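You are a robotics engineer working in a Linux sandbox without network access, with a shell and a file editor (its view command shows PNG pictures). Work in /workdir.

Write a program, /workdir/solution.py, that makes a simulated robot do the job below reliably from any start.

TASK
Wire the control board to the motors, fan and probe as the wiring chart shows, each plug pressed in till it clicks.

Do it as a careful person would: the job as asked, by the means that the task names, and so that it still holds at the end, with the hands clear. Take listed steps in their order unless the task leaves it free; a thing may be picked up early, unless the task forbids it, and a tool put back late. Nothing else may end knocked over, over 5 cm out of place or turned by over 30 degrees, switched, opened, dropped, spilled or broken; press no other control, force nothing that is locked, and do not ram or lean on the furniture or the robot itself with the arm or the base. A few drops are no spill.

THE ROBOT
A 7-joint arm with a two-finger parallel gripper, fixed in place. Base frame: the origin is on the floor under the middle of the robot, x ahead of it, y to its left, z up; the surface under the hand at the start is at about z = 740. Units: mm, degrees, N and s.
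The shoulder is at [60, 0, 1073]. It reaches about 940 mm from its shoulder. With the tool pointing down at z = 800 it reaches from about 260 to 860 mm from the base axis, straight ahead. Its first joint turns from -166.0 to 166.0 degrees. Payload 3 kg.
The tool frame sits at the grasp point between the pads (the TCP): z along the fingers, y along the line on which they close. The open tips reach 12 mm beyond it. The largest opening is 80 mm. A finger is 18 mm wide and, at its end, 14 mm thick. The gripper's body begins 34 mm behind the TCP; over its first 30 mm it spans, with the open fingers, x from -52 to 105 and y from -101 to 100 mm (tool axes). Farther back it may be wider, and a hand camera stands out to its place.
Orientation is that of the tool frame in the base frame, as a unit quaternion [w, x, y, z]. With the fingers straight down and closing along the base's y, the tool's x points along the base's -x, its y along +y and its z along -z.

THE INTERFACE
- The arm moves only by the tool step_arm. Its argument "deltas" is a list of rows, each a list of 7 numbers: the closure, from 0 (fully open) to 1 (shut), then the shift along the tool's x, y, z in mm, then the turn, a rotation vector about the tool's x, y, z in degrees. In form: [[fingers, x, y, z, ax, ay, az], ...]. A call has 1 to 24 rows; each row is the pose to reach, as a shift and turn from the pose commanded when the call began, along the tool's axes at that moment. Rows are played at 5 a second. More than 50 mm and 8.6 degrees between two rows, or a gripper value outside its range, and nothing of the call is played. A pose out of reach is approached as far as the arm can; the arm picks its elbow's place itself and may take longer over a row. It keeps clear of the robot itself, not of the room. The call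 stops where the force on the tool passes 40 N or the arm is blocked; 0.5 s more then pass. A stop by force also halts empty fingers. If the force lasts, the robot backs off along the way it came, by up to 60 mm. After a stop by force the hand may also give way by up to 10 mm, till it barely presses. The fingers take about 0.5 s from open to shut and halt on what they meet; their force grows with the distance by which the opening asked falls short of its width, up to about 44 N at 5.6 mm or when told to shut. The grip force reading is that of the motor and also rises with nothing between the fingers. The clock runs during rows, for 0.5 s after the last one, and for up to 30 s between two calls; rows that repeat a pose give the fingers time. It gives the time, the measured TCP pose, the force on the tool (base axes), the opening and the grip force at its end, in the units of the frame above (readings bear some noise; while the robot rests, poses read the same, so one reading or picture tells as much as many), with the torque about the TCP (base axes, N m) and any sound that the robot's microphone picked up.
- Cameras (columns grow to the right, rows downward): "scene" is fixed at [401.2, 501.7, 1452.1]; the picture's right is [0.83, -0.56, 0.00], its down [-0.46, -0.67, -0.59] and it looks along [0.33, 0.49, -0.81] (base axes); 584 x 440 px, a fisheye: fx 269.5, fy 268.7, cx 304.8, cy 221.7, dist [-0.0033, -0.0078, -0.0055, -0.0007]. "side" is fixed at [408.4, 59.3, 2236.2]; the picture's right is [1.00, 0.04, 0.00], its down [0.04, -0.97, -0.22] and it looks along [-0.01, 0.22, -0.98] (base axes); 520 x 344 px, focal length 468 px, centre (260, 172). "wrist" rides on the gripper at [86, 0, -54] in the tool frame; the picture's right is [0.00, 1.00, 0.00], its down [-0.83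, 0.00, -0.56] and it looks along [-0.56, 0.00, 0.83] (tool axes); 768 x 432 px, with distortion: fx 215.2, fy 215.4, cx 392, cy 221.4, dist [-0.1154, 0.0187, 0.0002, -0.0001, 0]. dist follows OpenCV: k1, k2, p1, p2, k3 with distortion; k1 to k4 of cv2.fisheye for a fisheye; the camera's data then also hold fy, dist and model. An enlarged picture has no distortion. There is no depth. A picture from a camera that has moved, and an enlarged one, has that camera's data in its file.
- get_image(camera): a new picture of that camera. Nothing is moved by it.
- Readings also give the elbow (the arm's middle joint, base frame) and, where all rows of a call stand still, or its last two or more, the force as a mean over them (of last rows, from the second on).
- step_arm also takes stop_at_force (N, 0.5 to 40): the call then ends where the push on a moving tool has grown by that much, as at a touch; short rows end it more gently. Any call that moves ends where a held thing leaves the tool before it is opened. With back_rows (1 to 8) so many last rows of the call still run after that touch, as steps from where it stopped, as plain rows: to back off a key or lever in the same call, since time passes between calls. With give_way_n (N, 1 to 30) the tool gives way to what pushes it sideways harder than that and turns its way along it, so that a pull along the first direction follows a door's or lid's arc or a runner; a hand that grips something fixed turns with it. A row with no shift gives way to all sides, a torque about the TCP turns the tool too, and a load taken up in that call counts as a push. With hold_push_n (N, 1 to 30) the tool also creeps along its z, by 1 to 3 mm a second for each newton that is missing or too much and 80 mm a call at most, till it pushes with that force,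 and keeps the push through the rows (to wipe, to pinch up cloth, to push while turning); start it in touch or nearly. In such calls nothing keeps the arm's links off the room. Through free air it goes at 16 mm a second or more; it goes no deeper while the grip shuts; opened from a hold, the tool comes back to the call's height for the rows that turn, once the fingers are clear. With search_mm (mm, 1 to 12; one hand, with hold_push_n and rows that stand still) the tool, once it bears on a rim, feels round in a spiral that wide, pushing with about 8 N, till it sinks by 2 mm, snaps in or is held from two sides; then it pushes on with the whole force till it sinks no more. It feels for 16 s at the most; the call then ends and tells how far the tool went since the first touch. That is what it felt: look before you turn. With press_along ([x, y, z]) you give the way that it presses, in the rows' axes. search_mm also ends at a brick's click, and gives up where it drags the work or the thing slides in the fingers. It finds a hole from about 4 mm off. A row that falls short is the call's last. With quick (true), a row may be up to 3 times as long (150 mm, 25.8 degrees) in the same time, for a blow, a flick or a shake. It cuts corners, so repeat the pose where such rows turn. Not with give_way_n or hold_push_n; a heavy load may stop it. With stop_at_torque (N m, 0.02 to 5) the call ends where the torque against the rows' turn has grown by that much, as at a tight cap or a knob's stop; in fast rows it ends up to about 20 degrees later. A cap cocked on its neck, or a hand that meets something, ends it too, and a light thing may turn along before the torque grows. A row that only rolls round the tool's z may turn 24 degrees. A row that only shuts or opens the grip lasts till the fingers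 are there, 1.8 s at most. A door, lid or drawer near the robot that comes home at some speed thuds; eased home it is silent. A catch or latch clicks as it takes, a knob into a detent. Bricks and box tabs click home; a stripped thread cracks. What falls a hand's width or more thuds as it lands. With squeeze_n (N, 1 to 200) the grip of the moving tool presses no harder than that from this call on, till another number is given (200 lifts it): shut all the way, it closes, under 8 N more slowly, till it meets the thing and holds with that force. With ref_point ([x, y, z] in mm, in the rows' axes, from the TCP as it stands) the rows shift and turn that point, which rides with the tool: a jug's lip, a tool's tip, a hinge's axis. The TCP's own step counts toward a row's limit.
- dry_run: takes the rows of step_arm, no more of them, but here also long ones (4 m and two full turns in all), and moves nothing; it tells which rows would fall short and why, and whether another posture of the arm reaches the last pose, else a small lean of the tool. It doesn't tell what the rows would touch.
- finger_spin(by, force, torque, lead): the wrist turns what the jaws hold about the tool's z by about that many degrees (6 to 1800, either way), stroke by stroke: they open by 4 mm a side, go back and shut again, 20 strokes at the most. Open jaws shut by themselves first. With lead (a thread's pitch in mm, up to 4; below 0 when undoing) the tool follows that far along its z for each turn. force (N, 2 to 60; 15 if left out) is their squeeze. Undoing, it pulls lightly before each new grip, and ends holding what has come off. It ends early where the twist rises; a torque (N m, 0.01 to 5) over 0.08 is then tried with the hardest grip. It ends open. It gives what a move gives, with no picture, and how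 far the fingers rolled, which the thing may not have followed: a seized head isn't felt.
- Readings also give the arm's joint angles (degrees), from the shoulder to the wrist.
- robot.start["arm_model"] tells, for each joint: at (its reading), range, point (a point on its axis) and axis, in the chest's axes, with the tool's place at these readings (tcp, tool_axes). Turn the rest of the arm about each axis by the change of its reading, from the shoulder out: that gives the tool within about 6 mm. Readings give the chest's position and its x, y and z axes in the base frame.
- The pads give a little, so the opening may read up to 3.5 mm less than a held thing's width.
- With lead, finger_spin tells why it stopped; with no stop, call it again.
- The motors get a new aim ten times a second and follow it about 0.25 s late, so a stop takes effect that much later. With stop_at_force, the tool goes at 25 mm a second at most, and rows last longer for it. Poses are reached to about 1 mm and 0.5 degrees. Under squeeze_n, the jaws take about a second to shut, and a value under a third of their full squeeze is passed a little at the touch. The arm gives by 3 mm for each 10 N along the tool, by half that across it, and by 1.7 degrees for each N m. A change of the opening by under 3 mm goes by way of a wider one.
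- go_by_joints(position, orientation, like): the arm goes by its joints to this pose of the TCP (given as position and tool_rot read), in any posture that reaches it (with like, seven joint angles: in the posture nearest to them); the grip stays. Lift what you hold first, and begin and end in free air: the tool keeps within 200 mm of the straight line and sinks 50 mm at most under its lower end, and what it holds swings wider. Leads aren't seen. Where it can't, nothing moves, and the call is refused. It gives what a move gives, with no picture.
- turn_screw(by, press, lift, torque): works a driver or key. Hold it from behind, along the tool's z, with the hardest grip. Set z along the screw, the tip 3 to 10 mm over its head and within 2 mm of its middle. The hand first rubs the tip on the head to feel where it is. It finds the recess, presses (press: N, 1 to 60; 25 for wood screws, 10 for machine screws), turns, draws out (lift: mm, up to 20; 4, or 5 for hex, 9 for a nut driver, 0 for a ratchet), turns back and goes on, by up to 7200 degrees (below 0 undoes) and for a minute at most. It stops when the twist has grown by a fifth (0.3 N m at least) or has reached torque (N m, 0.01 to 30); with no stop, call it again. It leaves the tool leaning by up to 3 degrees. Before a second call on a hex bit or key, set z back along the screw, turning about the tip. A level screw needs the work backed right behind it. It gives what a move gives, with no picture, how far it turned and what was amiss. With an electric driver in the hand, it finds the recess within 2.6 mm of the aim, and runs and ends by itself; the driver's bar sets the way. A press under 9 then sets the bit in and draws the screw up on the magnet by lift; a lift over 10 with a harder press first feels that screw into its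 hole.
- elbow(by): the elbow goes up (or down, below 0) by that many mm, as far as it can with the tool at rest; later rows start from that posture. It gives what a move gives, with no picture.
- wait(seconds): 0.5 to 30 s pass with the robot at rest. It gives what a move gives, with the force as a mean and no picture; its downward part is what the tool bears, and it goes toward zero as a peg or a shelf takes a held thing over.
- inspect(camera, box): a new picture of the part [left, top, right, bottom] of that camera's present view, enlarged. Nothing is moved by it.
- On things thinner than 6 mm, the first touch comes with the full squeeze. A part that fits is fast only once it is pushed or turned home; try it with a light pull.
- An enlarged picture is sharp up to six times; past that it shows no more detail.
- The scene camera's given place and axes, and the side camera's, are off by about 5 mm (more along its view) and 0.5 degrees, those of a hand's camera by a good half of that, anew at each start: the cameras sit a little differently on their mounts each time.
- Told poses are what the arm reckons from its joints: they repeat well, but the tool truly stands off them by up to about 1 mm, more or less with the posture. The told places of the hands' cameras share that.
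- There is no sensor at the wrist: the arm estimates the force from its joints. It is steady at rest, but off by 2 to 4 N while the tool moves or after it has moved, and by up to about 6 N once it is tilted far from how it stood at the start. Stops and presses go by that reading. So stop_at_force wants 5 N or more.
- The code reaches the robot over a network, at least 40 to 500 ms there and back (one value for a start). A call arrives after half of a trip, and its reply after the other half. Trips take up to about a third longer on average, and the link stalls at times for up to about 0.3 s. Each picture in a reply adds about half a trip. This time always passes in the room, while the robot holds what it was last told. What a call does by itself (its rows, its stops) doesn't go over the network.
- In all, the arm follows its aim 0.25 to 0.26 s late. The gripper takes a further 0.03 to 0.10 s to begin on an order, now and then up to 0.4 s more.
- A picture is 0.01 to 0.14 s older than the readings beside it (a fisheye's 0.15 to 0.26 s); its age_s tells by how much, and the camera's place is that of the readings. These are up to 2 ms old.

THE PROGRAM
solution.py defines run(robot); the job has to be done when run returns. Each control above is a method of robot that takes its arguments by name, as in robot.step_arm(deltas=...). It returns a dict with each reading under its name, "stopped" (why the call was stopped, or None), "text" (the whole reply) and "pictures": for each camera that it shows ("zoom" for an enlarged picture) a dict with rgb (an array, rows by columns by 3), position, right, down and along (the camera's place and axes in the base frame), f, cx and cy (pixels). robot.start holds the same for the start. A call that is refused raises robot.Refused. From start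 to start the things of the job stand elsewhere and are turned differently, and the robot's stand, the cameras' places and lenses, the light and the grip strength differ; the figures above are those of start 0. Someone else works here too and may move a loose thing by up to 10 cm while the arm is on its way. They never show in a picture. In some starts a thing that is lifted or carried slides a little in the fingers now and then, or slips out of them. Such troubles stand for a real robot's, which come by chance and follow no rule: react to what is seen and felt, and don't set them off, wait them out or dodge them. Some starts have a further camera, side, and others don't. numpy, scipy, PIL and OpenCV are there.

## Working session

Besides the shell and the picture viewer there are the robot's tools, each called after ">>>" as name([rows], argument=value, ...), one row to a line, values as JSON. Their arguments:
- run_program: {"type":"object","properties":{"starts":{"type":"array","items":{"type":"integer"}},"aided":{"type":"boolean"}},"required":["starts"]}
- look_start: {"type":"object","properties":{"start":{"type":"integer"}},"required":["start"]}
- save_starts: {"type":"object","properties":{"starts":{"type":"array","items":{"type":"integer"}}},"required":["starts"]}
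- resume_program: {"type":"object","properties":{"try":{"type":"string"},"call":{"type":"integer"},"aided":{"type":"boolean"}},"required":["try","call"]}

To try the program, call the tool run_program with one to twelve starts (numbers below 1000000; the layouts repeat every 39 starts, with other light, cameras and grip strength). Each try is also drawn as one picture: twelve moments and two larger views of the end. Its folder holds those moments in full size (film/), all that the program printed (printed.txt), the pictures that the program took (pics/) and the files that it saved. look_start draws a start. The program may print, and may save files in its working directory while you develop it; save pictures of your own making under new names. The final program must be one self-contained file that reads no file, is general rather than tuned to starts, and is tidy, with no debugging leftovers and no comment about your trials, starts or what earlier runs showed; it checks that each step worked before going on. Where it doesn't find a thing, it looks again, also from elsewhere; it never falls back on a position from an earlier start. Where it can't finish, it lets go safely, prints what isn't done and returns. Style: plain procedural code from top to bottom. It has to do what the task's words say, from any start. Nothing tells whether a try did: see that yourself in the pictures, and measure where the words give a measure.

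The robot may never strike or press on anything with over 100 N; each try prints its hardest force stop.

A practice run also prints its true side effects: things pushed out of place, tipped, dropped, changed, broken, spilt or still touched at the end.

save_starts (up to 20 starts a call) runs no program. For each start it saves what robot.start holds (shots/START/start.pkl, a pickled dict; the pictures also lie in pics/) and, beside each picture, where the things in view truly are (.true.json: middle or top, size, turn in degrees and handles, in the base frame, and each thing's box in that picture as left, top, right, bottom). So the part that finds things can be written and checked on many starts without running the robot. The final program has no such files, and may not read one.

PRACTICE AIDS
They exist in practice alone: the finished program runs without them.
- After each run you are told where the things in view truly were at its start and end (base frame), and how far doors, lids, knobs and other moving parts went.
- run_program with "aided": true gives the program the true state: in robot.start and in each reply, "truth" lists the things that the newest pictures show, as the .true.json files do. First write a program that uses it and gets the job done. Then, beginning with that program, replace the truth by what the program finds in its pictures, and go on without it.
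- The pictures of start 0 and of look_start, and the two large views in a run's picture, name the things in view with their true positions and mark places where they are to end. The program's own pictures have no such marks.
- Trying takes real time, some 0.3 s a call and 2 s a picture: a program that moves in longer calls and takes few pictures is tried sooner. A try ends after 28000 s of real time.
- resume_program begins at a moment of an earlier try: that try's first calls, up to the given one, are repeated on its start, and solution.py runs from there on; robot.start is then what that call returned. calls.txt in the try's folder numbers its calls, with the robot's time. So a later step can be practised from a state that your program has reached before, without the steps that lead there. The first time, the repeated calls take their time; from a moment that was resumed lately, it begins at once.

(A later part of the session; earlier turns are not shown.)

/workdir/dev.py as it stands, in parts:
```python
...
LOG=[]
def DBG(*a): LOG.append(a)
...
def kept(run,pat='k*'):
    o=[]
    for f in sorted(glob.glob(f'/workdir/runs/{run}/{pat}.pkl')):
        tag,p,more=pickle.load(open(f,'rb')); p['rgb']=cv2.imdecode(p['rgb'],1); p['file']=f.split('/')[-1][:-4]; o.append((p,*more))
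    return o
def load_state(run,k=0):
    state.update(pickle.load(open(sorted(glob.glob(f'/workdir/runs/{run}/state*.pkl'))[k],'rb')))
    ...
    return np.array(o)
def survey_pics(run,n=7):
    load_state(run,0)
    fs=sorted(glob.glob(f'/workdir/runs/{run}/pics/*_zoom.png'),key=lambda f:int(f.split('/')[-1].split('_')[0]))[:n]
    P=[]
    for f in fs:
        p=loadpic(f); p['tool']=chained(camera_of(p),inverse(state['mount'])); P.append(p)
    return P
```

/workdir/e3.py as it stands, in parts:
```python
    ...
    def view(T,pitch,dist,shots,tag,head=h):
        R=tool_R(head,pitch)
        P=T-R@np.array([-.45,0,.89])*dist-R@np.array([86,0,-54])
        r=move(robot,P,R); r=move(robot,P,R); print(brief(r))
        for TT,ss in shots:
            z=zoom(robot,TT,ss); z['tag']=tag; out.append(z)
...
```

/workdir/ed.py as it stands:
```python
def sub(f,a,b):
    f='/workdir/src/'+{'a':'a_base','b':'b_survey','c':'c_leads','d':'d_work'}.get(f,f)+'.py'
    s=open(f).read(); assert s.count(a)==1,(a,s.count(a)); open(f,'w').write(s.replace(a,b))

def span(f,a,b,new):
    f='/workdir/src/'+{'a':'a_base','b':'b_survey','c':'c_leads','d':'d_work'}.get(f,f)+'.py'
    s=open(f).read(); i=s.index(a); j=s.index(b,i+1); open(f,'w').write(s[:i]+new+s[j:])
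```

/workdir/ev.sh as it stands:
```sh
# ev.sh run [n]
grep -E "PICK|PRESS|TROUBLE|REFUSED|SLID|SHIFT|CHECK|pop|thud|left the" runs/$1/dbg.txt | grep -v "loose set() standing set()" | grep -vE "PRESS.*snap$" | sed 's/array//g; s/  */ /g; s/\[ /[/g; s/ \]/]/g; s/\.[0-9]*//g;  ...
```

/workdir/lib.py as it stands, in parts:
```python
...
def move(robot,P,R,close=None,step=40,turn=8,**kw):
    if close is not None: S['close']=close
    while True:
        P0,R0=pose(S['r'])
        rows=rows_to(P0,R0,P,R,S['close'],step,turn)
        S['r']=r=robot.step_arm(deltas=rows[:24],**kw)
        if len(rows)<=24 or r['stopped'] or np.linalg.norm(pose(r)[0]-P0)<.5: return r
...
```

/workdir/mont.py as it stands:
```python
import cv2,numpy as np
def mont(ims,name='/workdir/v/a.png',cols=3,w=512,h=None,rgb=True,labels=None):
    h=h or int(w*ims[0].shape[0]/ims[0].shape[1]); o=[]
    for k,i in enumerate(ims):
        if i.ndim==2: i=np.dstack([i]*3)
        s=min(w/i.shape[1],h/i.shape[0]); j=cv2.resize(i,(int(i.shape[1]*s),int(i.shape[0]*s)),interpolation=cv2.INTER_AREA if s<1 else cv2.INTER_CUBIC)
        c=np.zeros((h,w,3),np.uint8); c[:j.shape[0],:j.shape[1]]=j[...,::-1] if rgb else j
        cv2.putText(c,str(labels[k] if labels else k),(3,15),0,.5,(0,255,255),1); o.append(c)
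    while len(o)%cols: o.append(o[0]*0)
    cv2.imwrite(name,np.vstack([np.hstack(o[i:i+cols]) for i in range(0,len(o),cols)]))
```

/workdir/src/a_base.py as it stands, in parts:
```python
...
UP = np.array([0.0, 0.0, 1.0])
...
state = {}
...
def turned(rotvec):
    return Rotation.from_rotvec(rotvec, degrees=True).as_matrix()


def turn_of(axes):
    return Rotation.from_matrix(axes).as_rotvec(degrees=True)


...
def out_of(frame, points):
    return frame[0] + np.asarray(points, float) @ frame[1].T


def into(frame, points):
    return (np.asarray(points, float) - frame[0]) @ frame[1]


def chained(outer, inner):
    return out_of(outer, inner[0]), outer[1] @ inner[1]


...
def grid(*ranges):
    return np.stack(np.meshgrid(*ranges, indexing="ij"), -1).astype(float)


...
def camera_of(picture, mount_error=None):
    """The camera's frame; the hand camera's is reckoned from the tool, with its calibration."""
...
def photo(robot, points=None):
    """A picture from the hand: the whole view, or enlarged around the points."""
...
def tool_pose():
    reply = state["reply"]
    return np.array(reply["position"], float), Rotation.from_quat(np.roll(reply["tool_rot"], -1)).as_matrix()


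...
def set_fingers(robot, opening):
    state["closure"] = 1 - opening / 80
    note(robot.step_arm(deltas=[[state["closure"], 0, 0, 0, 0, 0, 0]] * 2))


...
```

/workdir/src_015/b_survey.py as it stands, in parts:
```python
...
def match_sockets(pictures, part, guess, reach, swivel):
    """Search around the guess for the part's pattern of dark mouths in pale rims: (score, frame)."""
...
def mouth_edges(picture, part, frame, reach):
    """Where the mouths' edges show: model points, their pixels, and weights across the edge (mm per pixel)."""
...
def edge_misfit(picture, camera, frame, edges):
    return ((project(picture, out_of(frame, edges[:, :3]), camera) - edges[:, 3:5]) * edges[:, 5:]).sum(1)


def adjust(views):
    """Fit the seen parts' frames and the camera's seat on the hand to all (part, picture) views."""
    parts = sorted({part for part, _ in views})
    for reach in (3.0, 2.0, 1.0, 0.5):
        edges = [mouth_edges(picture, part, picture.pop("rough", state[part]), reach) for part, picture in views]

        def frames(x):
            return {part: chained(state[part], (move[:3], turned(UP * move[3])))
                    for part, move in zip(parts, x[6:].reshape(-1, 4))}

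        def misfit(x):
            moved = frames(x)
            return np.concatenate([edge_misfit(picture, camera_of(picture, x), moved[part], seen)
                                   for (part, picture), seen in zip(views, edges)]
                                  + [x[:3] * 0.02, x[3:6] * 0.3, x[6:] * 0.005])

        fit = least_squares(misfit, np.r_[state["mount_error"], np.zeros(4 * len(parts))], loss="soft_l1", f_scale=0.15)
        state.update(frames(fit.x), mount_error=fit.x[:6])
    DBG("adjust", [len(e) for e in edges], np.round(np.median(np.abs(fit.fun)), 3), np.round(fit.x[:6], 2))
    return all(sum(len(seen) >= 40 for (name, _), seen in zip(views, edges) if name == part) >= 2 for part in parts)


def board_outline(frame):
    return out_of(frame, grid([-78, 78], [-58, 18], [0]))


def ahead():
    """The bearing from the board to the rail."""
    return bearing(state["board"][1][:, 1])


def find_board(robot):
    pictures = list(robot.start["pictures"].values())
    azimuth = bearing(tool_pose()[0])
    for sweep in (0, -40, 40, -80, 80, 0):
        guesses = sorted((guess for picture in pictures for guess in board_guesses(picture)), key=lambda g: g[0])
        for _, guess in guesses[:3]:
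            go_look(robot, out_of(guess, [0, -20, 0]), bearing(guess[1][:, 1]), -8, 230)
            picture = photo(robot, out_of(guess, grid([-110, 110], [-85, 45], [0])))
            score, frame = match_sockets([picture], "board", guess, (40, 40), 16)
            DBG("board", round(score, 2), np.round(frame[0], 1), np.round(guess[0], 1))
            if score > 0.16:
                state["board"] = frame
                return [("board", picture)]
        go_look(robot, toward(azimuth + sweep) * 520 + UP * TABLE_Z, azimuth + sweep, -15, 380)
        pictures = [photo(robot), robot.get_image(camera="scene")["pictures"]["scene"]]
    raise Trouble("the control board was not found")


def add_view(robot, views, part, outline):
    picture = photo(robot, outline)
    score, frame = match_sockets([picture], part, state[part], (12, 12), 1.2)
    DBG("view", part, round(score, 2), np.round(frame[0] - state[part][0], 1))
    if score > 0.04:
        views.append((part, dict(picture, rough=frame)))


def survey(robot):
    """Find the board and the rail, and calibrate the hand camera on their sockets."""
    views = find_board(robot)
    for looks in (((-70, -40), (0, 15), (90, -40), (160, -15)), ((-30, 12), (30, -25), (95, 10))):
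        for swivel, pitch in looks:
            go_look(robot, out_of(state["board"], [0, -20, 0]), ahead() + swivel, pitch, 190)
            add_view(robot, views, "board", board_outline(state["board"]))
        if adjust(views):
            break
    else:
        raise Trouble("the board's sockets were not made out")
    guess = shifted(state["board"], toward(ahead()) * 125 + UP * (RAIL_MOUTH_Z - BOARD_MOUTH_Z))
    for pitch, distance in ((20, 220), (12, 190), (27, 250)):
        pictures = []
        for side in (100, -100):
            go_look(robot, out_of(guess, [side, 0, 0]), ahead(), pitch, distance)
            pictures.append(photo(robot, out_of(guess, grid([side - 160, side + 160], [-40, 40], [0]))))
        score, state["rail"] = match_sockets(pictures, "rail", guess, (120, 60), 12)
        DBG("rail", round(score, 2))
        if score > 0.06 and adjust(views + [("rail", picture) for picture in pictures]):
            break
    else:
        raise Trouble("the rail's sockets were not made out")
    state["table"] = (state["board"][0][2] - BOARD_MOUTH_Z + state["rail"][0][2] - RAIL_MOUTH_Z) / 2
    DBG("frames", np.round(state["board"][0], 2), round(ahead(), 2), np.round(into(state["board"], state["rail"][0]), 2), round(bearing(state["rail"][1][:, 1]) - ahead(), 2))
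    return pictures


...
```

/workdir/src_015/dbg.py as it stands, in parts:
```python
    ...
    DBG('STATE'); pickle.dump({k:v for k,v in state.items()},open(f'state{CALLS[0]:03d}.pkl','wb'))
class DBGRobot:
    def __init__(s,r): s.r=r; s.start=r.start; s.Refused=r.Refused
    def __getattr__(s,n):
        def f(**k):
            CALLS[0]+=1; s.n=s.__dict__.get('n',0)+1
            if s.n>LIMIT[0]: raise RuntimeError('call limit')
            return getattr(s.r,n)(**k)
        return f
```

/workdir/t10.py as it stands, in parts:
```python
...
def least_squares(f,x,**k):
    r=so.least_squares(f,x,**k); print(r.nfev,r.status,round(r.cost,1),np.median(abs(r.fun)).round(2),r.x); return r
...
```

```bash
cd /workdir && cat > /tmp/e.py <<'EOF'
from ed import *
span('b','def adjust(views):','def board_outline','''def nudged(frame, move):
    return chained(frame, (move[:3], turned(UP * move[3])))


def view_of(picture, part):
    """A view is (part, picture, edges of the mouths); the edges are sought ever more closely."""
    frame = match_sockets([picture], part, state[part], (12, 12), 1.2)[1]
    for reach in (3.0, 2.0, 1.0, 0.5):
        edges = mouth_edges(picture, part, frame, reach)
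        fit = least_squares(lambda x: np.r_[edge_misfit(picture, camera_of(picture), nudged(frame, x), edges), x * 0.02],
                            np.zeros(4), loss="soft_l1", f_scale=0.15)
        frame = nudged(frame, fit.x)
    return part, picture, edges


def adjust(views):
    """Fit the parts' frames and the camera's seat on the hand to the views. False where too few are clear."""
    parts = sorted({view[0] for view in views})
    views = [view for view in views if len(view[2]) >= 40]
    if any(sum(view[0] == part for view in views) < 2 for part in parts):
        return False

    def frames(x):
        return {part: nudged(state[part], move) for part, move in zip(parts, x[6:].reshape(-1, 4))}

    def misfit(x):
        return np.concatenate([edge_misfit(picture, camera_of(picture, x), frames(x)[part], edges)
                               for part, picture, edges in views] + [x[:3] * 0.02, x[3:6] * 0.3, x[6:] * 0.005])

    fit = least_squares(misfit, np.r_[state["mount_error"], np.zeros(4 * len(parts))], loss="soft_l1", f_scale=FS)
    state.update(frames(fit.x), mount_error=fit.x[:6])
    DBG("adjust", [len(v[2]) for v in views], np.round(np.median(np.abs(fit.fun)), 3), np.round(fit.x[:6], 2))
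    return True


''')
sub('b','''                return [("board", picture)]''','''                return view_of(picture, "board")''')
span('b','def add_view','def survey','')
sub('b','views = find_board(robot)','views = [find_board(robot)]')
sub('b','''add_view(robot, views, "board", board_outline(state["board"]))''','''views.append(view_of(photo(robot, out_of(state["board"], grid([-78, 78], [-58, 18], [0]))), "board"))''')
span('b','def board_outline','def ahead','')
sub('b','[("rail", picture) for picture in pictures]','[view_of(picture, "rail") for picture in pictures]')
EOF
PYTHONPATH=. python /tmp/e.py; cat > t20.py <<'EOF'
exec(open('dev.py').read())
ALL=pickle.load(open('cal.pkl','rb'))
for s,(D,T,PR,est,st) in ALL.items():
    run=f'015_start{s}'; load_state(run,0); state.update(T); state['mount_error']=np.zeros(6)
    V=[view_of(p,part) for part,p,e,q in D]
    print(s,[len(v[2]) for v in V],'old',into(T['board'],est['board'][0]).round(1),into(T['rail'],est['rail'][0]).round(1),st['mount_error'].round(1) if isinstance(st,dict) and 'mount_error' in st else '')
    for FS in (.15,.5,3):
        state.update(T); state['mount_error']=np.zeros(6); adjust(V)
        print('   ',FS,into(T['board'],state['board'][0]).round(1),into(T['rail'],state['rail'][0]).round(1),LOG[-1][2],state['mount_error'].round(1))
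EOF
python t20.py
```

```text
40 [142, 109, 144, 143, 120, 93, 90] old [-0.6  0.4  1.9] [-3.2  0.2  1.4] 
    0.15 [0.7 0.1 1.1] [-1.9  0.2  1.1] 0.236 [-3.2 -0.6  2.2  0.4  0.5 -0.2]
    0.5 [0.6 0.2 1.2] [-1.9  0.4  1. ] 0.26 [-3.5 -0.7  2.3  0.3  0.6 -0.2]
    3 [0.4 0.2 1.4] [-1.8  0.7  1. ] 0.359 [-4.6 -1.   2.5  0.2  0.8 -0.2]
74 [144, 111, 144, 144, 120, 92, 95] old [-0.2  1.1  0.6] [-0.1  1.1  0.3] 
    0.15 [-0.7  1.6  0.9] [-0.8  2.   0.2] 0.156 [-0.5 -0.2 -3.7  0.   0.   0.4]
    0.5 [-0.7  1.5  0.9] [-0.9  1.9  0.3] 0.174 [-0.4  0.1 -3.8  0.1 -0.   0.4]
    3 [-0.8  1.5  1. ] [-0.9  1.9  0.3] 0.188 [-0.3  0.2 -3.8  0.2 -0.   0.4]
65 [139, 135, 144, 69, 120, 92, 91] old [0.7 1.3 0.9] [0.6 1.6 0.6] 
    0.15 [0.1 2.2 1.6] [0.7 2.1 1.6] 0.225 [-1.5 -0.6 -2.3  0.   0.2  0.1]
    0.5 [0.1 2.2 1.5] [0.7 2.1 1.6] 0.23 [-1.5 -0.8 -2.3 -0.   0.2  0.1]
    3 [0.1 2.2 1.5] [0.7 2.2 1.5] 0.233 [-1.4 -0.9 -2.3 -0.1  0.1  0.1]
83 [144, 118, 144, 144, 120, 93, 96] old [ 0.3  0.9 -0.2] [ 0.3  1.7 -0.5] 
    0.15 [-0.3  2.   0.8] [-0.2  2.3  0.9] 0.171 [ 0.8  4.1 -0.1 -0.2 -0.1  0. ]
    0.5 [-0.3  2.   0.8] [-0.2  2.3  0.9] 0.199 [ 0.6  4.  -0.1 -0.2 -0.   0. ]
    3 [-0.3  2.   0.8] [-0.2  2.4  0.8] 0.208 [ 0.6  4.  -0.1 -0.2 -0.   0.1]
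107 [144, 112, 144, 144, 120, 96, 96] old [0.4 1.  0.1] [ 0.6  1.8 -0.1] 
    0.15 [ 0.7 -0.3  0.8] [1.2 0.3 0.5] 0.184 [ 0.1  0.3 -3.9  0.2  0.2 -0. ]
    0.5 [ 0.7 -0.3  0.9] [1.2 0.3 0.5] 0.191 [-0.   0.3 -4.   0.2  0.2 -0. ]
    3 [ 0.7 -0.3  0.9] [1.2 0.3 0.5] 0.196 [-0.1  0.3 -4.   0.2  0.2 -0. ]
114 [144, 119, 144, 144, 120, 96, 96] old [-0.6  0.8  0.7] [-0.7  1.1  0.3] 
    0.15 [0.6 1.5 0.9] [0.3 2.  0.5] 0.158 [ 1.4 -1.9  1.  -0.2  0.1 -0. ]
    0.5 [0.6 1.5 0.9] [0.3 1.9 0.5] 0.177 [ 1.5 -1.9  1.  -0.2  0.  -0. ]
    3 [0.6 1.5 0.9] [0.3 1.9 0.5] 0.178 [ 1.5 -1.9  1.  -0.2  0.  -0. ]
53 [144, 119, 144, 144, 120, 95, 96] old [0.1 0.2 0.4] [-0.1  0.7 -0.1] 
    0.15 [-1.2  0.7  0.3] [-1.2  1.1  0.2] 0.192 [ 1.2 -3.1 -0.6  0.1 -0.1  0.1]
    0.5 [-1.2  0.7  0.3] [-1.2  1.1  0.2] 0.199 [ 1.1 -3.1 -0.6  0.1 -0.1  0.1]
    3 [-1.2  0.8  0.3] [-1.1  1.1  0.1] 0.203 [ 1.  -3.1 -0.5  0.1 -0.   0.1]
50 [90, 65, 89, 87, 90, 94, 94] old [-0.   1.6  0.1] [-0.1  1.4  0.7] 
    0.15 [1.2 1.9 1.3] [1.3 1.7 1.3] 0.189 [ 0.7  4.7 -1.   0.1  0.3  0.2]
    0.5 [1.3 2.  1.3] [1.3 1.6 1.4] 0.213 [ 0.6  4.  -1.2 -0.1  0.3  0.2]
    3 [1.3 2.  1.4] [1.3 1.6 1.4] 0.218 [ 0.6  3.8 -1.3 -0.1  0.3  0.2]
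```

```bash
cd /workdir && sed -i 's/f_scale=FS/f_scale=0.3/' src/b_survey.py && cat > /tmp/t.py <<'EOF'
exec(open('dev.py').read())
for s in (40,83,53):
    run=f'015_start{s}'; load_state(run,0); K=kept(run,'k[01]*')[:26:2]
    print(s,state['mount'][0],state['mount_error'])
    for p,*m in K:
        c=np.array(p['position']); ax=np.array([p['right'],p['down'],p['along']]).T
        print('  ',p['file'],into(p['tool'],c)-state['mount'][0],turn_of(state['mount'][1].T@p['tool'][1].T@ax),c-camera_of(p,np.zeros(6))[0])
EOF
python /tmp/t.py 2>&1 || PYTHONPATH=. python /tmp/t.py
```

```text
40 [ 85.28  -0.97 -54.94] [-1.51 -4.54  1.27 -0.42  0.35 -0.09]
   k020_look [2.08 0.86 1.3 ] [0.08 0.03 0.06] [ 0.93 -2.54 -0.38]
   k026_check [ 0.59 -0.39  0.39] [-0.05  0.13 -0.04] [-0.36 -0.3  -0.44]
   k030_check [ 1.29 -0.21  0.43] [-0.06 -0.06 -0.06] [-0.71 -1.09 -0.16]
   k037_look [2.31 0.8  0.24] [ 0.12 -0.07 -0.  ] [ 1.01 -2.33  0.21]
   k050_hold [0.56 2.36 0.81] [0.06 0.13 0.18] [ 2.32 -1.12 -0.72]
   k063_look [1.89 0.9  1.42] [-0.   -0.16  0.  ] [ 0.61 -2.34  0.33]
   k075_hold [ 0.88 -0.31  0.14] [-0.03  0.   -0.09] [-0.21 -0.54 -0.68]
   k089_look [2.2  0.3  0.68] [0.05 0.06 0.08] [ 0.88 -2.21  0.26]
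   k102_hold [0.59 2.23 0.38] [ 0.02  0.14 -0.02] [ 2.25 -1.23 -0.12]
   k115_look [2.57 1.39 1.81] [-0.04 -0.03  0.06] [ 0.78 -3.21  0.57]
   k128_hold [ 0.78 -0.18  0.61] [-0.08 -0.06 -0.  ] [ 0.09 -0.3  -0.84]
   k150_check [ 1.31 -0.31 -0.19] [ 0.07  0.04 -0.12] [-0.31 -1.32 -0.28]
   k154_check [ 1.49 -0.13  0.64] [-0.11 -0.06  0.03] [-0.85 -1.18 -0.27]
83 [ 85.7    0.83 -54.1 ] [-1.4   3.06  0.4  -0.12  0.31  0.06]
   k022_look [ 0.75 -1.73 -0.32] [-0.   -0.    0.26] [ 1.95 -0.4   0.6 ]
   k028_hold [ 0.93 -1.88 -0.51] [ 0.08 -0.02  0.08] [ 2.05 -0.56  0.77]
   k048_look [2.29 0.41 0.61] [-0.03  0.01 -0.02] [0.88 1.77 1.3 ]
   k054_hold [ 1.84 -0.2   0.84] [-0.1   0.05  0.07] [0.29 1.66 0.84]
   k075_look [1.96 0.01 0.54] [-0.07  0.02 -0.11] [0.42 1.84 0.4 ]
   k081_hold [ 2.09 -0.01  0.34] [-0.09  0.1   0.1 ] [0.48 1.85 0.65]
   k102_look [ 1.62 -0.04  0.67] [-0.03  0.01 -0.08] [0.1  1.52 0.76]
   k108_hold [1.64 0.26 0.8 ] [-0.04  0.03  0.06] [0.33 1.6  0.69]
   k128_look [ 0.45 -1.98 -0.4 ] [ 0.06 -0.01  0.18] [ 1.99 -0.81  0.49]
   k134_hold [ 0.5  -1.72 -0.28] [-0.02  0.05  0.12] [ 1.61 -0.68  0.47]
   k156_look [ 1.01 -2.26 -0.17] [0.12 0.08 0.22] [ 2.4  -0.33  0.77]
   k162_hold [ 1.03 -1.91 -0.44] [0.15 0.05 0.05] [ 1.97 -0.22  0.99]
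   k183_look [1.52 0.48 0.21] [-0.    0.03 -0.  ] [0.11 1.55 0.45]
53 [ 86.9    1.27 -54.3 ] [-0.89 -3.22 -0.39 -0.07  0.19  0.15]
   k020_look [-1.95 -0.39 -0.39] [ 0.01 -0.07 -0.27] [-0.33  1.93 -0.47]
   k026_hold [-1.97 -0.99 -0.97] [-0.02 -0.   -0.15] [0.19 2.4  0.08]
   k046_look [-1.1  -1.48 -1.11] [-0.05 -0.    0.1 ] [-0.15  2.27 -0.06]
   k052_hold [-1.28 -1.89 -1.27] [ 0.04 -0.04 -0.06] [-0.02  2.59 -0.12]
   k071_look [ 0.8  -0.9   0.33] [ 0.08  0.05 -0.22] [-1.16  0.19 -0.04]
   k077_hold [ 0.65 -1.1   0.45] [ 0.06  0.07 -0.04] [-1.28 -0.1  -0.19]
   k098_look [-1.62 -1.37 -1.69] [ 0.09  0.02 -0.1 ] [ 0.92  2.36 -0.1 ]
   k104_hold [-1.62 -0.68 -1.19] [-0.03 -0.07 -0.04] [ 0.42  2.12 -0.39]
   k123_look [-1.61 -2.08 -0.11] [-0.06 -0.07 -0.01] [-0.74  2.6  -0.52]
   k129_hold [-1.4  -2.48 -0.85] [ 0.    0.02 -0.06] [-0.8   2.79  0.19]
   k151_look [ 0.4  -1.84  0.9 ] [ 0.1   0.05 -0.13] [-1.91  0.59 -0.33]
   k157_hold [ 0.37 -1.7   0.71] [ 0.1  -0.06 -0.09] [-1.91  0.51 -0.23]
   k180_look [ 0.49 -0.56  0.64] [ 0.04  0.03 -0.02] [-0.91 -0.01 -0.41]
```

```bash
cd /workdir && python - <<'EOF'
from ed import *
sub('dbg',"print('call limit',len(state['plugged'])); raise SystemExit","raise Limit")
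sub('dbg',"class DBGRobot:","class Limit(BaseException): pass\nclass DBGRobot:")
EOF
cat > src/devrun.py <<'EOF'

_run=run
def run(robot):
    try: _run(robot)
    except Limit: print('call limit',len(state['plugged']))
EOF
echo 'cd /workdir; cat src/a_base.py src/dbg.py src/[b-z]_*.py $1 src/devrun.py > solution.py; python -c "import solution"' > mk.sh
cat > slip.py <<'EOF'

LIMIT[0]=800
_swing=swing_to; SLIPS=[3]; RNG=np.random.default_rng()
def swing_to(robot,pose,posture,splits=3):
    _swing(robot,pose,posture,splits)
    if state["held"] and state["held"]["width"]>8 and SLIPS[0] and RNG.random()<0.055:
        SLIPS[0]-=1; DBG("SHIFT EMULATED SLIP",into(state["board"],tool_pose()[0]))
        robot.step_arm(deltas=[[1-(held_width()+8)/80,0,0,0,0,0,0]]*4)
        set_fingers(robot,0)
EOF
sh mk.sh slip.py; python -m pyflakes solution.py 2>/dev/null | head
```

```text
(no output)
```

>>> run_program(starts=[40,65,107,83], aided=true)

```text
start 40: the program ran to its end; ended at 1247 s after 800 calls; force stops 2, the hardest at 40 N; side effects: wb green lead b is still touched; picture: runs/019_start40/film.png
truly, at the start (base frame, mm): yellow lead middle [571.0, 156.0, 742.0]; yellow plug middle [476.0, 256.0, 745.0], turned 44.0 degrees; yellow plug middle [666.0, 55.0, 745.0], turned -136.0 degrees; green lead middle [295.0, 504.0, 742.0]; green plug middle [241.0, 632.0, 745.0], turned 24.0 degrees; green plug middle [354.0, 379.0, 745.0], turned -156.0 degrees; blue lead middle [179.0, 564.0, 742.0]; blue plug middle [112.0, 685.0, 745.0], turned 30.0 degrees; blue plug middle [251.0, 446.0, 745.0], turned -150.0 degrees; purple lead middle [652.0, 234.0, 742.0]; purple plug middle [566.0, 342.0, 745.0], turned 39.0 degrees; purple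 plug middle [740.0, 127.0, 745.0], turned -141.0 degrees; red lead middle [705.0, 214.0, 742.0]; red plug middle [611.0, 316.0, 745.0], turned 42.0 degrees; red plug middle [796.0, 110.0, 745.0], turned -138.0 degrees; orange lead middle [283.0, 707.0, 742.0]
truly, at the end (base frame, mm): yellow lead middle [472.0, 481.0, 793.0]; yellow plug middle [436.0, 471.0, 775.0], turned 135.0 degrees; yellow plug middle [523.0, 546.0, 776.0], turned -45.0 degrees; green lead middle [354.0, 563.0, 750.0]; green plug middle [472.0, 597.0, 776.0], turned -45.0 degrees; green plug middle [221.0, 587.0, 745.0], turned 75.0 degrees; blue lead middle [530.0, 404.0, 773.0]; blue plug middle [477.0, 428.0, 775.0], turned 137.0 degrees; blue plug middle [625.0, 444.0, 776.0], turned -45.0 degrees; purple lead middle [542.0, 428.0, 758.0]; purple plug middle [551.0, 507.0, 749.0], turned 67.0 degrees; purple plug middle [515.0, 413.0, 765.0], turned -45.0 degrees; red lead middle [704.0, 214.0, 742.0]; red plug middle [610.0, 316.0, 745.0], turned 42.0 degrees; red plug middle [796.0, 110.0, 745.0], turned -138.0 degrees; orange lead middle [283.0, 707.0, 742.0]
Setback: the lead slipped from the fingers
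Setback: the lead slipped from the fingers
Setback: the plug was not made out
Setback: the lead slipped from the fingers
Setback: something is in the fingers' way
Setback: the plug is not squarely between the fingers
Setback: the plug is not squarely between the fingers
Setback: the plug is not squarely between the fingers
Setback: the plug is not squarely between the fingers
Setback: the plug is not squarely between the fingers
Setback: the plug is not squarely between the fingers
Setback: the plug is not squarely between the fingers
Setback: the plug is not squarely between the fingers
Setback: the plug is not squarely between the fingers
call limit 5

start 65: the program ran to its end; ended at 584 s after 357 calls; force stops 0; side effects: none; picture: runs/019_start65/film.png
truly, at the start (base frame, mm): yellow lead middle [526.0, 180.0, 742.0]; yellow plug middle [417.0, 266.0, 745.0], turned 52.0 degrees; yellow plug middle [634.0, 94.0, 745.0], turned -128.0 degrees; green lead middle [206.0, 505.0, 744.0]; green plug middle [92.0, 584.0, 745.0], turned 56.0 degrees; green plug middle [324.0, 433.0, 745.0], turned -123.0 degrees; blue lead middle [278.0, 450.0, 742.0]; blue plug middle [205.0, 566.0, 745.0], turned 34.0 degrees; blue plug middle [365.0, 343.0, 745.0], turned -138.0 degrees; purple lead middle [738.0, 239.0, 742.0]; purple plug middle [639.0, 336.0, 745.0], turned 46.0 degrees; purple plug middle [838.0, 143.0, 745.0], turned -134.0 degrees; red lead middle [707.0, 214.0, 742.0]; red plug middle [801.0, 113.0, 745.0], turned -136.0 degrees; orange lead middle [338.0, 666.0, 742.0]; orange plug middle [221.0, 740.0, 745.0], turned 56.0 degrees
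truly, at the end (base frame, mm): yellow lead middle [503.0, 451.0, 795.0]; yellow plug middle [470.0, 437.0, 775.0], turned 133.0 degrees; yellow plug middle [558.0, 510.0, 776.0], turned -45.0 degrees; green lead middle [475.0, 463.0, 793.0]; green plug middle [492.0, 414.0, 775.0], turned 135.0 degrees; green plug middle [507.0, 561.0, 776.0], turned -45.0 degrees; blue lead middle [564.0, 374.0, 792.0]; blue plug middle [660.0, 408.0, 776.0], turned -45.0 degrees; blue plug middle [514.0, 393.0, 775.0], turned 136.0 degrees; purple lead middle [544.0, 404.0, 789.0]; purple plug middle [535.0, 371.0, 775.0], turned 135.0 degrees; purple plug middle [609.0, 459.0, 776.0], turned -45.0 degrees; red lead middle [443.0, 497.0, 782.0]; red plug middle [433.0, 416.0, 774.0], turned 134.0 degrees; red plug middle [456.0, 612.0, 776.0], turned -45.0 degrees; orange lead middle [596.0, 343.0, 778.0]
12 plugged

start 107: the program ran to its end; ended at 1193 s after 800 calls; force stops 0; side effects: none; picture: runs/019_start107/film.png
truly, at the start (base frame, mm): yellow lead middle [645.0, 212.0, 742.0]; yellow plug middle [559.0, 321.0, 745.0], turned 40.0 degrees; yellow plug middle [731.0, 104.0, 745.0], turned -141.0 degrees; green lead middle [192.0, 707.0, 742.0]; green plug middle [109.0, 818.0, 745.0], turned 38.0 degrees; green plug middle [278.0, 599.0, 745.0], turned -142.0 degrees; blue lead middle [252.0, 673.0, 742.0]; blue plug middle [182.0, 793.0, 745.0], turned 31.0 degrees; blue plug middle [326.0, 556.0, 745.0], turned -149.0 degrees; purple lead middle [597.0, 275.0, 743.0]; purple plug middle [464.0, 308.0, 745.0], turned 72.0 degrees; purple plug middle [734.0, 270.0, 745.0], turned -84.0 degrees; red lead middle [728.0, 351.0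, 742.0]; red plug middle [605.0, 415.0, 745.0], turned 62.0 degrees; red plug middle [849.0, 284.0, 745.0], turned -118.0 degrees; orange lead middle [399.0, 696.0, 742.0]
truly, at the end (base frame, mm): yellow lead middle [463.0, 558.0, 795.0]; yellow plug middle [523.0, 616.0, 776.0], turned -45.0 degrees; yellow plug middle [435.0, 542.0, 775.0], turned 135.0 degrees; green lead middle [440.0, 570.0, 790.0]; green plug middle [457.0, 520.0, 775.0], turned 135.0 degrees; green plug middle [472.0, 667.0, 776.0], turned -45.0 degrees; blue lead middle [282.0, 708.0, 747.0]; blue plug middle [350.0, 601.0, 746.0], turned -175.0 degrees; blue plug middle [166.0, 771.0, 747.0], turned 64.0 degrees; purple lead middle [564.0, 459.0, 760.0]; purple plug middle [574.0, 565.0, 776.0], turned -45.0 degrees; purple plug middle [623.0, 351.0, 746.0], turned -165.0 degrees; red lead middle [728.0, 352.0, 742.0]; red plug middle [605.0, 415.0, 745.0], turned 62.0 degrees; red plug middle [849.0, 284.0, 745.0], turned -118.0 degrees; orange lead middle [399.0, 696.0, 742.0]
Setback: the lead slipped from the fingers
Setback: the lead slipped from the fingers
Setback: the lead slipped from the fingers
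Setback: the plug is not squarely between the fingers
Setback: the plug is not squarely between the fingers
Setback: the plug is not squarely between the fingers
Setback: the plug is not squarely between the fingers
Setback: the plug is not squarely between the fingers
Setback: the plug is not squarely between the fingers
call limit 5

start 83: the program ran to its end; ended at 1449 s after 800 calls; force stops 0; side effects: none; picture: runs/019_start83/film.png
truly, at the start (base frame, mm): yellow lead middle [349.0, -298.0, 742.0]; yellow plug middle [335.0, -160.0, 745.0], turned 6.0 degrees; yellow plug middle [363.0, -435.0, 745.0], turned -174.0 degrees; green lead middle [373.0, 237.0, 743.0]; green plug middle [412.0, 369.0, 745.0], turned -13.0 degrees; green plug middle [340.0, 103.0, 745.0], turned 169.0 degrees; blue lead middle [392.0, 238.0, 742.0]; blue plug middle [352.0, 371.0, 745.0], turned 13.0 degrees; blue plug middle [431.0, 106.0, 745.0], turned -170.0 degrees; purple lead middle [467.0, -329.0, 743.0]; purple plug middle [505.0, -196.0, 745.0], turned -15.0 degrees; purple plug middle [431.0, -463.0, 745.0], turned 166.0 degrees; red lead middle [450.0, -354.0, 742.0]; red plug middle [410.0, -223.0, 745.0], turned 9.0 degrees; red plug middle [491.0, -486.0, 745.0], turned -167.0 degrees; orange lead middle [545.0, 147.0, 742.0]
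truly, at the end (base frame, mm): yellow lead middle [528.0, -52.0, 773.0]; yellow plug middle [491.0, -25.0, 775.0], turned 90.0 degrees; yellow plug middle [606.0, -34.0, 776.0], turned -90.0 degrees; green lead middle [538.0, 151.0, 745.0]; green plug middle [589.0, 24.0, 747.0], turned -150.0 degrees; green plug middle [481.0, 277.0, 745.0], turned 26.0 degrees; blue lead middle [527.0, -120.0, 789.0]; blue plug middle [606.0, -178.0, 776.0], turned -90.0 degrees; blue plug middle [491.0, -85.0, 775.0], turned 89.0 degrees; purple lead middle [488.0, -158.0, 757.0]; purple plug middle [425.0, -266.0, 748.0], turned -5.0 degrees; purple plug middle [605.0, -106.0, 776.0], turned 91.0 degrees; red lead middle [514.0, 37.0, 782.0]; red plug middle [451.0, -12.0, 775.0], turned 90.0 degrees; red plug middle [605.0, 110.0, 777.0], turned -90.0 degrees; orange lead middle [545.0, 147.0, 742.0]
Setback: the lead slipped from the fingers
Setback: the lead slipped from the fingers
Setback: the lead slipped from the fingers
Setback: the plug is not squarely between the fingers
Setback: the plug is not squarely between the fingers
Setback: the plug is not squarely between the fingers
Setback: the plug is not squarely between the fingers
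Setback: the plug is not squarely between the fingers
Setback: the plug is not squarely between the fingers
Setback: the cable cannot be reached
Setback: the cable cannot be reached
Setback: the cable cannot be reached
Setback: the cable cannot be reached
Setback: the cable cannot be reached
Setback: the cable cannot be reached
Setback: the cable cannot be reached
Setback: the cable cannot be reached
Setback: the cable cannot be reached
Setback: the cable cannot be reached
Setback: the cable cannot be reached
Setback: the cable cannot be reached
Setback: the cable cannot be reached
call limit 7
```

```bash
cd /workdir && sed -i 's/PICK|PRESS/FLATTEN|LAYDOWN|PICK|PRESS/' ev.sh; for s in 40 65 107 83; do echo "== $s"; grep -hE "LINE|PRESS.*board" runs/019_start$s/dbg.txt | awk '{$1="";$2="";printf "%s;",$0}' | sed 's/  */ /g'; echo; done; sh ev.sh 019_start65 40 90; echo; sh ev.sh 019_start107 75 90
```

```text
== 40
 PRESS FEED board [-0.8 -0.5 -1.1] snap; PRESS Z board [-10.6 1.7 3.1]; PRESS Z board [-0.4 -2.1 -1. ] pop, snap; PRESS X board [ 0.2 -2.4 0. ] snap;
== 65
 PRESS FEED board [-0.2 -0.2 0.2] snap; PRESS X board [ 0.4 -0.1 1.3] snap; LINE -0.36; PRESS Z board [ 0. -0.5 0.3] snap; LINE 0.77; PRESS Y board [0.4 0. 0.9] snap; PRESS PROBE board [ 0. -0.4 0.2] snap; PRESS FAN board [0.9 0.1 1.4] snap;
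== 107
 PRESS X board [ 0.5 -0.4 1.1] snap; LINE -0.96; PRESS Y board [0.5 0.1 1. ] snap;
== 83
 PRESS X board [ 0.4 -0. 0. ] snap; PRESS Z board [ 0.9 -0. -0.2] snap; PRESS FAN board [ 0.1 -0.1 1. ] snap;
[18 26] PICK FEED rail [[421 51] -89 [150 47] 89] 4
[45 72] PICK FEED board [[202 -75] -112] 2
[73 116] PICK X rail [[40 -159] 99 [309 -127] -85] 7
[100 166] PICK X board [[-206 -63] 106] 2
[128 209] PICK Z rail [[-321 -98] 81 [-57 -142] -97] 8
[156 261] PICK Z board [[267  -62] -104] 2
[185 306] PICK Y rail [[-188 -37] -41 [-419 -164] 104] 8
[212 350] PICK Y board [[-270 -63] 105] 2
[240 392] PICK PROBE rail [[-169 91] -75 [-433 37] 99] 4
[252 411] REFUSED [4 12 6 100 -2 44 -178]
[270 444] PICK PROBE board [[347 -66] -102] 2
[298 489] PICK FAN rail [[144 9] 87 [416 4] -91] 8
[325 533] PICK FAN board [[-330 -88] 111] 2

[18 26] PICK FEED rail [[357 17] -42 [144 -143] 120] 8
[35 58] SLID
[45 78] PICK FEED board [[220 0] -79] 2
[55 94] SHIFT EMULATED SLIP [154 2 56]
[57 97] TROUBLE the lead slipped from the fingers
[75 118] PICK FEED board [[216 -24] -113] 2
[84 133] FLATTEN FEED 5 [-9 2] 15
[89 139] SHIFT EMULATED SLIP [125 -21 67]
[91 142] TROUBLE the lead slipped from the fingers
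[109 163] PICK FEED board [[159 -96] -167] 0
[118 172] SHIFT FEED [150 -71 18] -162 13
[123 182] LAYDOWN FEED
[143 213] PICK FEED board [[231 -2] -126] 0
[152 223] SHIFT FEED [207 12 14] -120 13
[157 233] LAYDOWN FEED
[177 262] PICK FEED board [[221 -1] -125] 0
[186 271] SHIFT FEED [196 10 20] -116 13
[191 282] LAYDOWN FEED
[211 309] PICK FEED board [[217 1] -113] 0
[220 319] SHIFT FEED [191 7 19] -108 13
[225 330] LAYDOWN FEED
[245 358] PICK FEED board [[212 3] -110] 0
[254 368] SHIFT FEED [142 11 27] -66 13
[259 380] LAYDOWN FEED
[279 409] PICK FEED board [[215 3] -133] 0
[288 418] SHIFT FEED [191 18 24] -148 23
[293 429] LAYDOWN FEED
[313 458] PICK FEED board [[212 6] -110] 0
[322 468] SHIFT FEED [121 5 29] -58 13
[327 480] LAYDOWN FEED
[347 509] PICK FEED board [[211 -18] -154] 0
[356 519] SHIFT FEED [193 4 21] -145 13
[361 529] LAYDOWN FEED
[381 560] PICK FEED board [[223 9] -125] 0
[390 569] SHIFT FEED [199 18 24] -140 23
[395 580] LAYDOWN FEED
[415 609] PICK Z rail [[-401 -1] 77 [-137 -66] -105] 8
[429 634] SHIFT EMULATED SLIP [215 73 178]
[431 638] TROUBLE the lead slipped from the fingers
[449 661] PICK Z rail [[332 -5] -92] 4
[458 679] FLATTEN Z 8 [-0 -88] 10
[459 680] TROUBLE the plug is not squarely between the fingers
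[477 702] PICK Z rail [[333  -4] -92] 4
[486 720] FLATTEN Z 7 [-0 89] 10
[487 721] TROUBLE the plug is not squarely between the fingers
[505 743] PICK X rail [[203  -69] 84 [472 -100] -95] 8
[516 759] REFUSED [76 37 -1 55 -25 90 -85]
[534 789] PICK X board [[-239 -0] 85] 2
[563 832] PICK Y rail [[-473  -34] 84 [-202 -69] -98] 8
[590 874] PICK Y board [[-265 -65] 107] 2
[619 916] PICK Z rail [[333 -3] -91] 0
[628 927] SHIFT Z [296 -2 11] -95 13
[633 938] LAYDOWN Z
[656 978] PICK Z rail [[-406 -28] 113 [-142 10] -108] 5
[665 994] FLATTEN Z 8 [1 -89] 10
[666 995] TROUBLE the plug is not squarely between the fingers
[684 1019] PICK Z rail [[-406 -27] 112 [-142  10] -107] 5
[693 1034] FLATTEN Z 7 [0 89] 10
[694 1036] TROUBLE the plug is not squarely between the fingers
[712 1058] PICK Z rail [[-406 -27] 113 [-142 11] -106] 5
[721 1075] FLATTEN Z 7 [-0 -88] 10
[722 1076] TROUBLE the plug is not squarely between the fingers
[740 1100] PICK Z rail [[-407 -26] 113 [-142 12] -106] 1
[749 1114] FLATTEN Z 7 [2 89] 10
[750 1115] TROUBLE the plug is not squarely between the fingers
[768 1137] PICK Z rail [[-408  -26] 113 [-143 12] -105] 0
[777 1147] SHIFT Z [-164 19 11] -127 23
[782 1158] LAYDOWN Z
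```

```bash
cd /workdir && sh ev.sh 019_start40 100 80 | grep -v "TROUBLE the plug is not sq" | head -60; echo; sh ev.sh 019_start83 100 80| grep -v "TROUBLE the plug is not sq" | head -56; grep -A1 -B3 "PRESS Z board" runs/019_start40/dbg.txt | grep near; grep "near FEED" runs/019_start40/dbg.txt
```

```text
[18 27] PICK FEED rail [[148 -2] 83 [423 -33] -96] 8
[28 46] SHIFT EMULATED SLIP [269 -28 292]
[30 49] TROUBLE the lead slipped from the fingers
[48 69] PICK FEED rail [[409  -22] -103 [134  -4] 89] 4
[60 94] SHIFT EMULATED SLIP [241 -2 253]
[62 97] TROUBLE the lead slipped from the fingers
[80 119] PICK FEED rail [[307 79] 87 [229 -66] 86] 7
[84 130] TROUBLE the plug was not made out
[89 134] PICK FEED rail [[217 -66] 135 [457 46] -82] 8
[98 152] FLATTEN FEED 5 [-10 -2] 15
[111 169] PRESS FEED rail [-5 0 0] 
[123 192] PICK FEED board [[179 -55] -93] 2
[132 208] FLATTEN FEED 9 [-14 -0] 15
[140 219] SHIFT EMULATED SLIP [64 -48 51]
[142 222] TROUBLE the lead slipped from the fingers
[160 243] PICK FEED board [[100 -107] 149] 0
[169 254] SHIFT FEED [104 -85 38] 160 13
[174 265] LAYDOWN FEED
[194 295] PICK FEED board [[203 -37] -159] 2
[203 312] FLATTEN FEED 14 [-29 -12] 15
[225 348] PICK Z rail [[-161  -149] -109 [-418 -77] 77] 8
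[252 394] PICK Z board [[296  -68] -111] 2
[273 439] PRESS Z board [-10 1 3] 
[277 456]  [12 -10 43] F [-2 3 0] w 14 [-25 69 61 124 -150 35 92] STOP stopped i
[290 474] CHECK loose {'FEED' 'board'} standing set
[293 476] PICK FEED board [[48 51] 18] 0
[302 488] SHIFT FEED [39 76 37] 178 13
[307 499] LAYDOWN FEED
[308 500]  [40 75 87] F [0 1 -2] w 2 [43 40 1 98 -1 42 0] EXTRA {'heard': 'pop' 
[324 526] CHECK loose {'FEED' 'rail'} standing set
[327 529] PICK X rail [[143 -128] 90 [419 -137] -93] 8
[354 575] PICK X board [[-219 -29] 95] 0
[363 586] SHIFT Y [-65 -113 11] -157 31
[367 595] TROUBLE something is in the fingers' way
[385 617] PICK X board [[-219 -29] 95] 0
[394 628] SHIFT Y [-99 -101 11] -75 23
[399 640] LAYDOWN Y
[422 675] PICK X board [[-219 -29] 95] 2
[451 720] PICK Y rail [[444 -110] -111 [172 -54] 80] 8
[461 740] FLATTEN Y 6 [1 -88] 10
[480 764] PICK Y rail [[445  -112] -111 [173 -54] 80] 8
[489 782] FLATTEN Y 7 [1 89] 10
[508 803] PICK Y rail [[445 -112] -111 [173 -55] 80] 8
[517 821] FLATTEN Y 7 [0 89] 10
[536 843] PICK Y rail [[445 -112] -110 [173 -55] 80] 4
[545 860] FLATTEN Y 6 [1 -89] 10
[564 884] PICK Y rail [[446  -112] -111 [174 -53] 79] 0
[573 895] SHIFT Y [406 -97 14] -113 13
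[578 907] LAYDOWN Y
[601 947] PICK Y rail [[-384 -50] 113 [-119 -34] -88] 8
[628 989] PICK Y board [[-250 -62] 83] 3
[638 1009] FLATTEN Y 6 [3 -89] 10
[641 1010] LAYDOWN Y
[661 1040] PICK Y board [[-262 -79] 105] 2
[670 1055] FLATTEN Y 5 [1 -66] 10
[673 1056] LAYDOWN Y
[693 1086] PICK Y board [[-265 -79] 105] 2
[702 1102] FLATTEN Y 5 [0 -72] 10
[705 1103] LAYDOWN Y
[725 1133] PICK Y board [[-267 -80] 108] 2

[20 36] PICK X rail [[93 -155] 99 [358 -127] -86] 8
[47 94] PICK X board [[-228 16] 73] 2
[76 150] PICK Y rail [[-442 -80] 81 [-179 -150] -105] 8
[90 185] SHIFT EMULATED SLIP [-245 29 222]
[92 188] TROUBLE the lead slipped from the fingers
[110 215] PICK FEED rail [[129 13] 73 [389 -59] -103] 8
[137 269] PICK FEED board [[230 6] -79] 2
[150 298] SHIFT EMULATED SLIP [134 -8 65]
[152 301] TROUBLE the lead slipped from the fingers
[170 328] PICK FEED board [[186 -84] -145] 0
[179 342] SHIFT FAN [371 -10 11] -76 13
[184 357] LAYDOWN FAN
[207 399] PICK FEED board [[238 28] -101] 0
[216 413] SHIFT FEED [42 59 29] -157 13
[221 426] LAYDOWN FEED
[222 428]  [41 58 79] F [-1 -3 -1] w 2 [-5 20 -7 137 6 24 -40] EXTRA {'heard': '
[238 458] CHECK loose {'FEED' 'rail'} standing set
[241 461] PICK FEED rail [[261 26] -129 [21 96] 51] 3
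[255 492] SHIFT EMULATED SLIP [123 39 177]
[257 496] TROUBLE the lead slipped from the fingers
[275 524] PICK FEED rail [[174 -85] -77 [61 86] 14] 5
[284 544] FLATTEN FEED 7 [0 -0] 15
[293 560] REFUSED [-35 19 19 145 -17 -6 -182]
[307 587] PICK FEED board [[182 -70] -117] 2
[316 607] FLATTEN FEED 8 [9 75] 10
[319 609] LAYDOWN FEED
[339 644] PICK FEED board [[196 -80] -128] 2
[348 664] FLATTEN FEED 9 [6 77] 10
[351 666] LAYDOWN FEED
[371 702] PICK FEED board [[195 -81] -128] 2
[380 721] FLATTEN FEED 8 [7 76] 10
[383 723] LAYDOWN FEED
[403 758] PICK FEED board [[200 -74] -121] 2
[412 779] FLATTEN FEED 9 [12 52] 10
[415 781] LAYDOWN FEED
[435 816] PICK FEED board [[197 -82] -130] 2
[444 835] FLATTEN FEED 8 [6 78] 10
[447 837] LAYDOWN FEED
[467 873] PICK FEED board [[201 -77] -125] 2
[476 893] FLATTEN FEED 8 [11 54] 10
[479 894] LAYDOWN FEED
[499 931] PICK Z rail [[-444 -140] 105 [-183 -61] -82] 8
[529 999] PICK Z board [[280 -27] -92] 2
[557 1054] PICK Y rail [[-349 -8] 113 [-98 97] -61] 0
[566 1070] TROUBLE the cable cannot be reached
[571 1076] PICK Y rail [[-348 -8] 113 [-98 97] -61] 0
[580 1091] TROUBLE the cable cannot be reached
[585 1097] PICK Y rail [[-349  -8] 113 [-99 97] -61] 0
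[594 1111] TROUBLE the cable cannot be reached
[599 1117] PICK Y rail [[-348 -8] 113 [-98 97] -61] 0
[608 1132] TROUBLE the cable cannot be reached
[613 1138] PICK Y rail [[-348 -8] 113 [-98 97] -61] 0
[622 1153] TROUBLE the cable cannot be reached
[627 1159] PICK Y rail [[-348 -8] 113 [-98 97] -61] 0
[636 1174] TROUBLE the cable cannot be reached
[641 1181] PICK Y rail [[-348 -8] 113 [-98 97] -61] 0
[271 421.6] near Z 0.08 [-0.4 -1.3 -1.2] [0.  3.3 0.8]
[275 440.7] near Z 0.09 [-0.4 -1.4 -1.2] [-0.   3.3  0.6]
[26 42.1] near FEED 0.31 [-2.  -1.3 -0.3] [ 0.2 -1.5  0.3]
[56 82.5] near FEED 0.17 [-0.1 -1.1  0.3] [0.  2.1 0.6]
[100 153.7] near FEED 0.25 [-0.6 -1.1  1.4] [0.  6.  0.7]
[109 167.0] near FEED 0.28 [-1.3 -1.1  0. ] [0.  5.2 0. ]
[113 170.9] near FEED 0.26 [-1.3 -1.1 -0.1] [0.  1.8 0.4]
[134 209.8] near FEED 0.29 [-4.  -1.2  1. ] [-0.   3.6 -0.1]
[205 314.4] near FEED 0.13 [-0.1 -1.2 -0.2] [-0.   2.   0.4]
[214 328.4] near FEED 0.1 [-0.4 -1.3 -1.5] [-0.   2.5  0.7]
[269 420.0] near FEED 0.47 [-1.  -3.7 -0.1] [ 0.   0.  -0.1]
```

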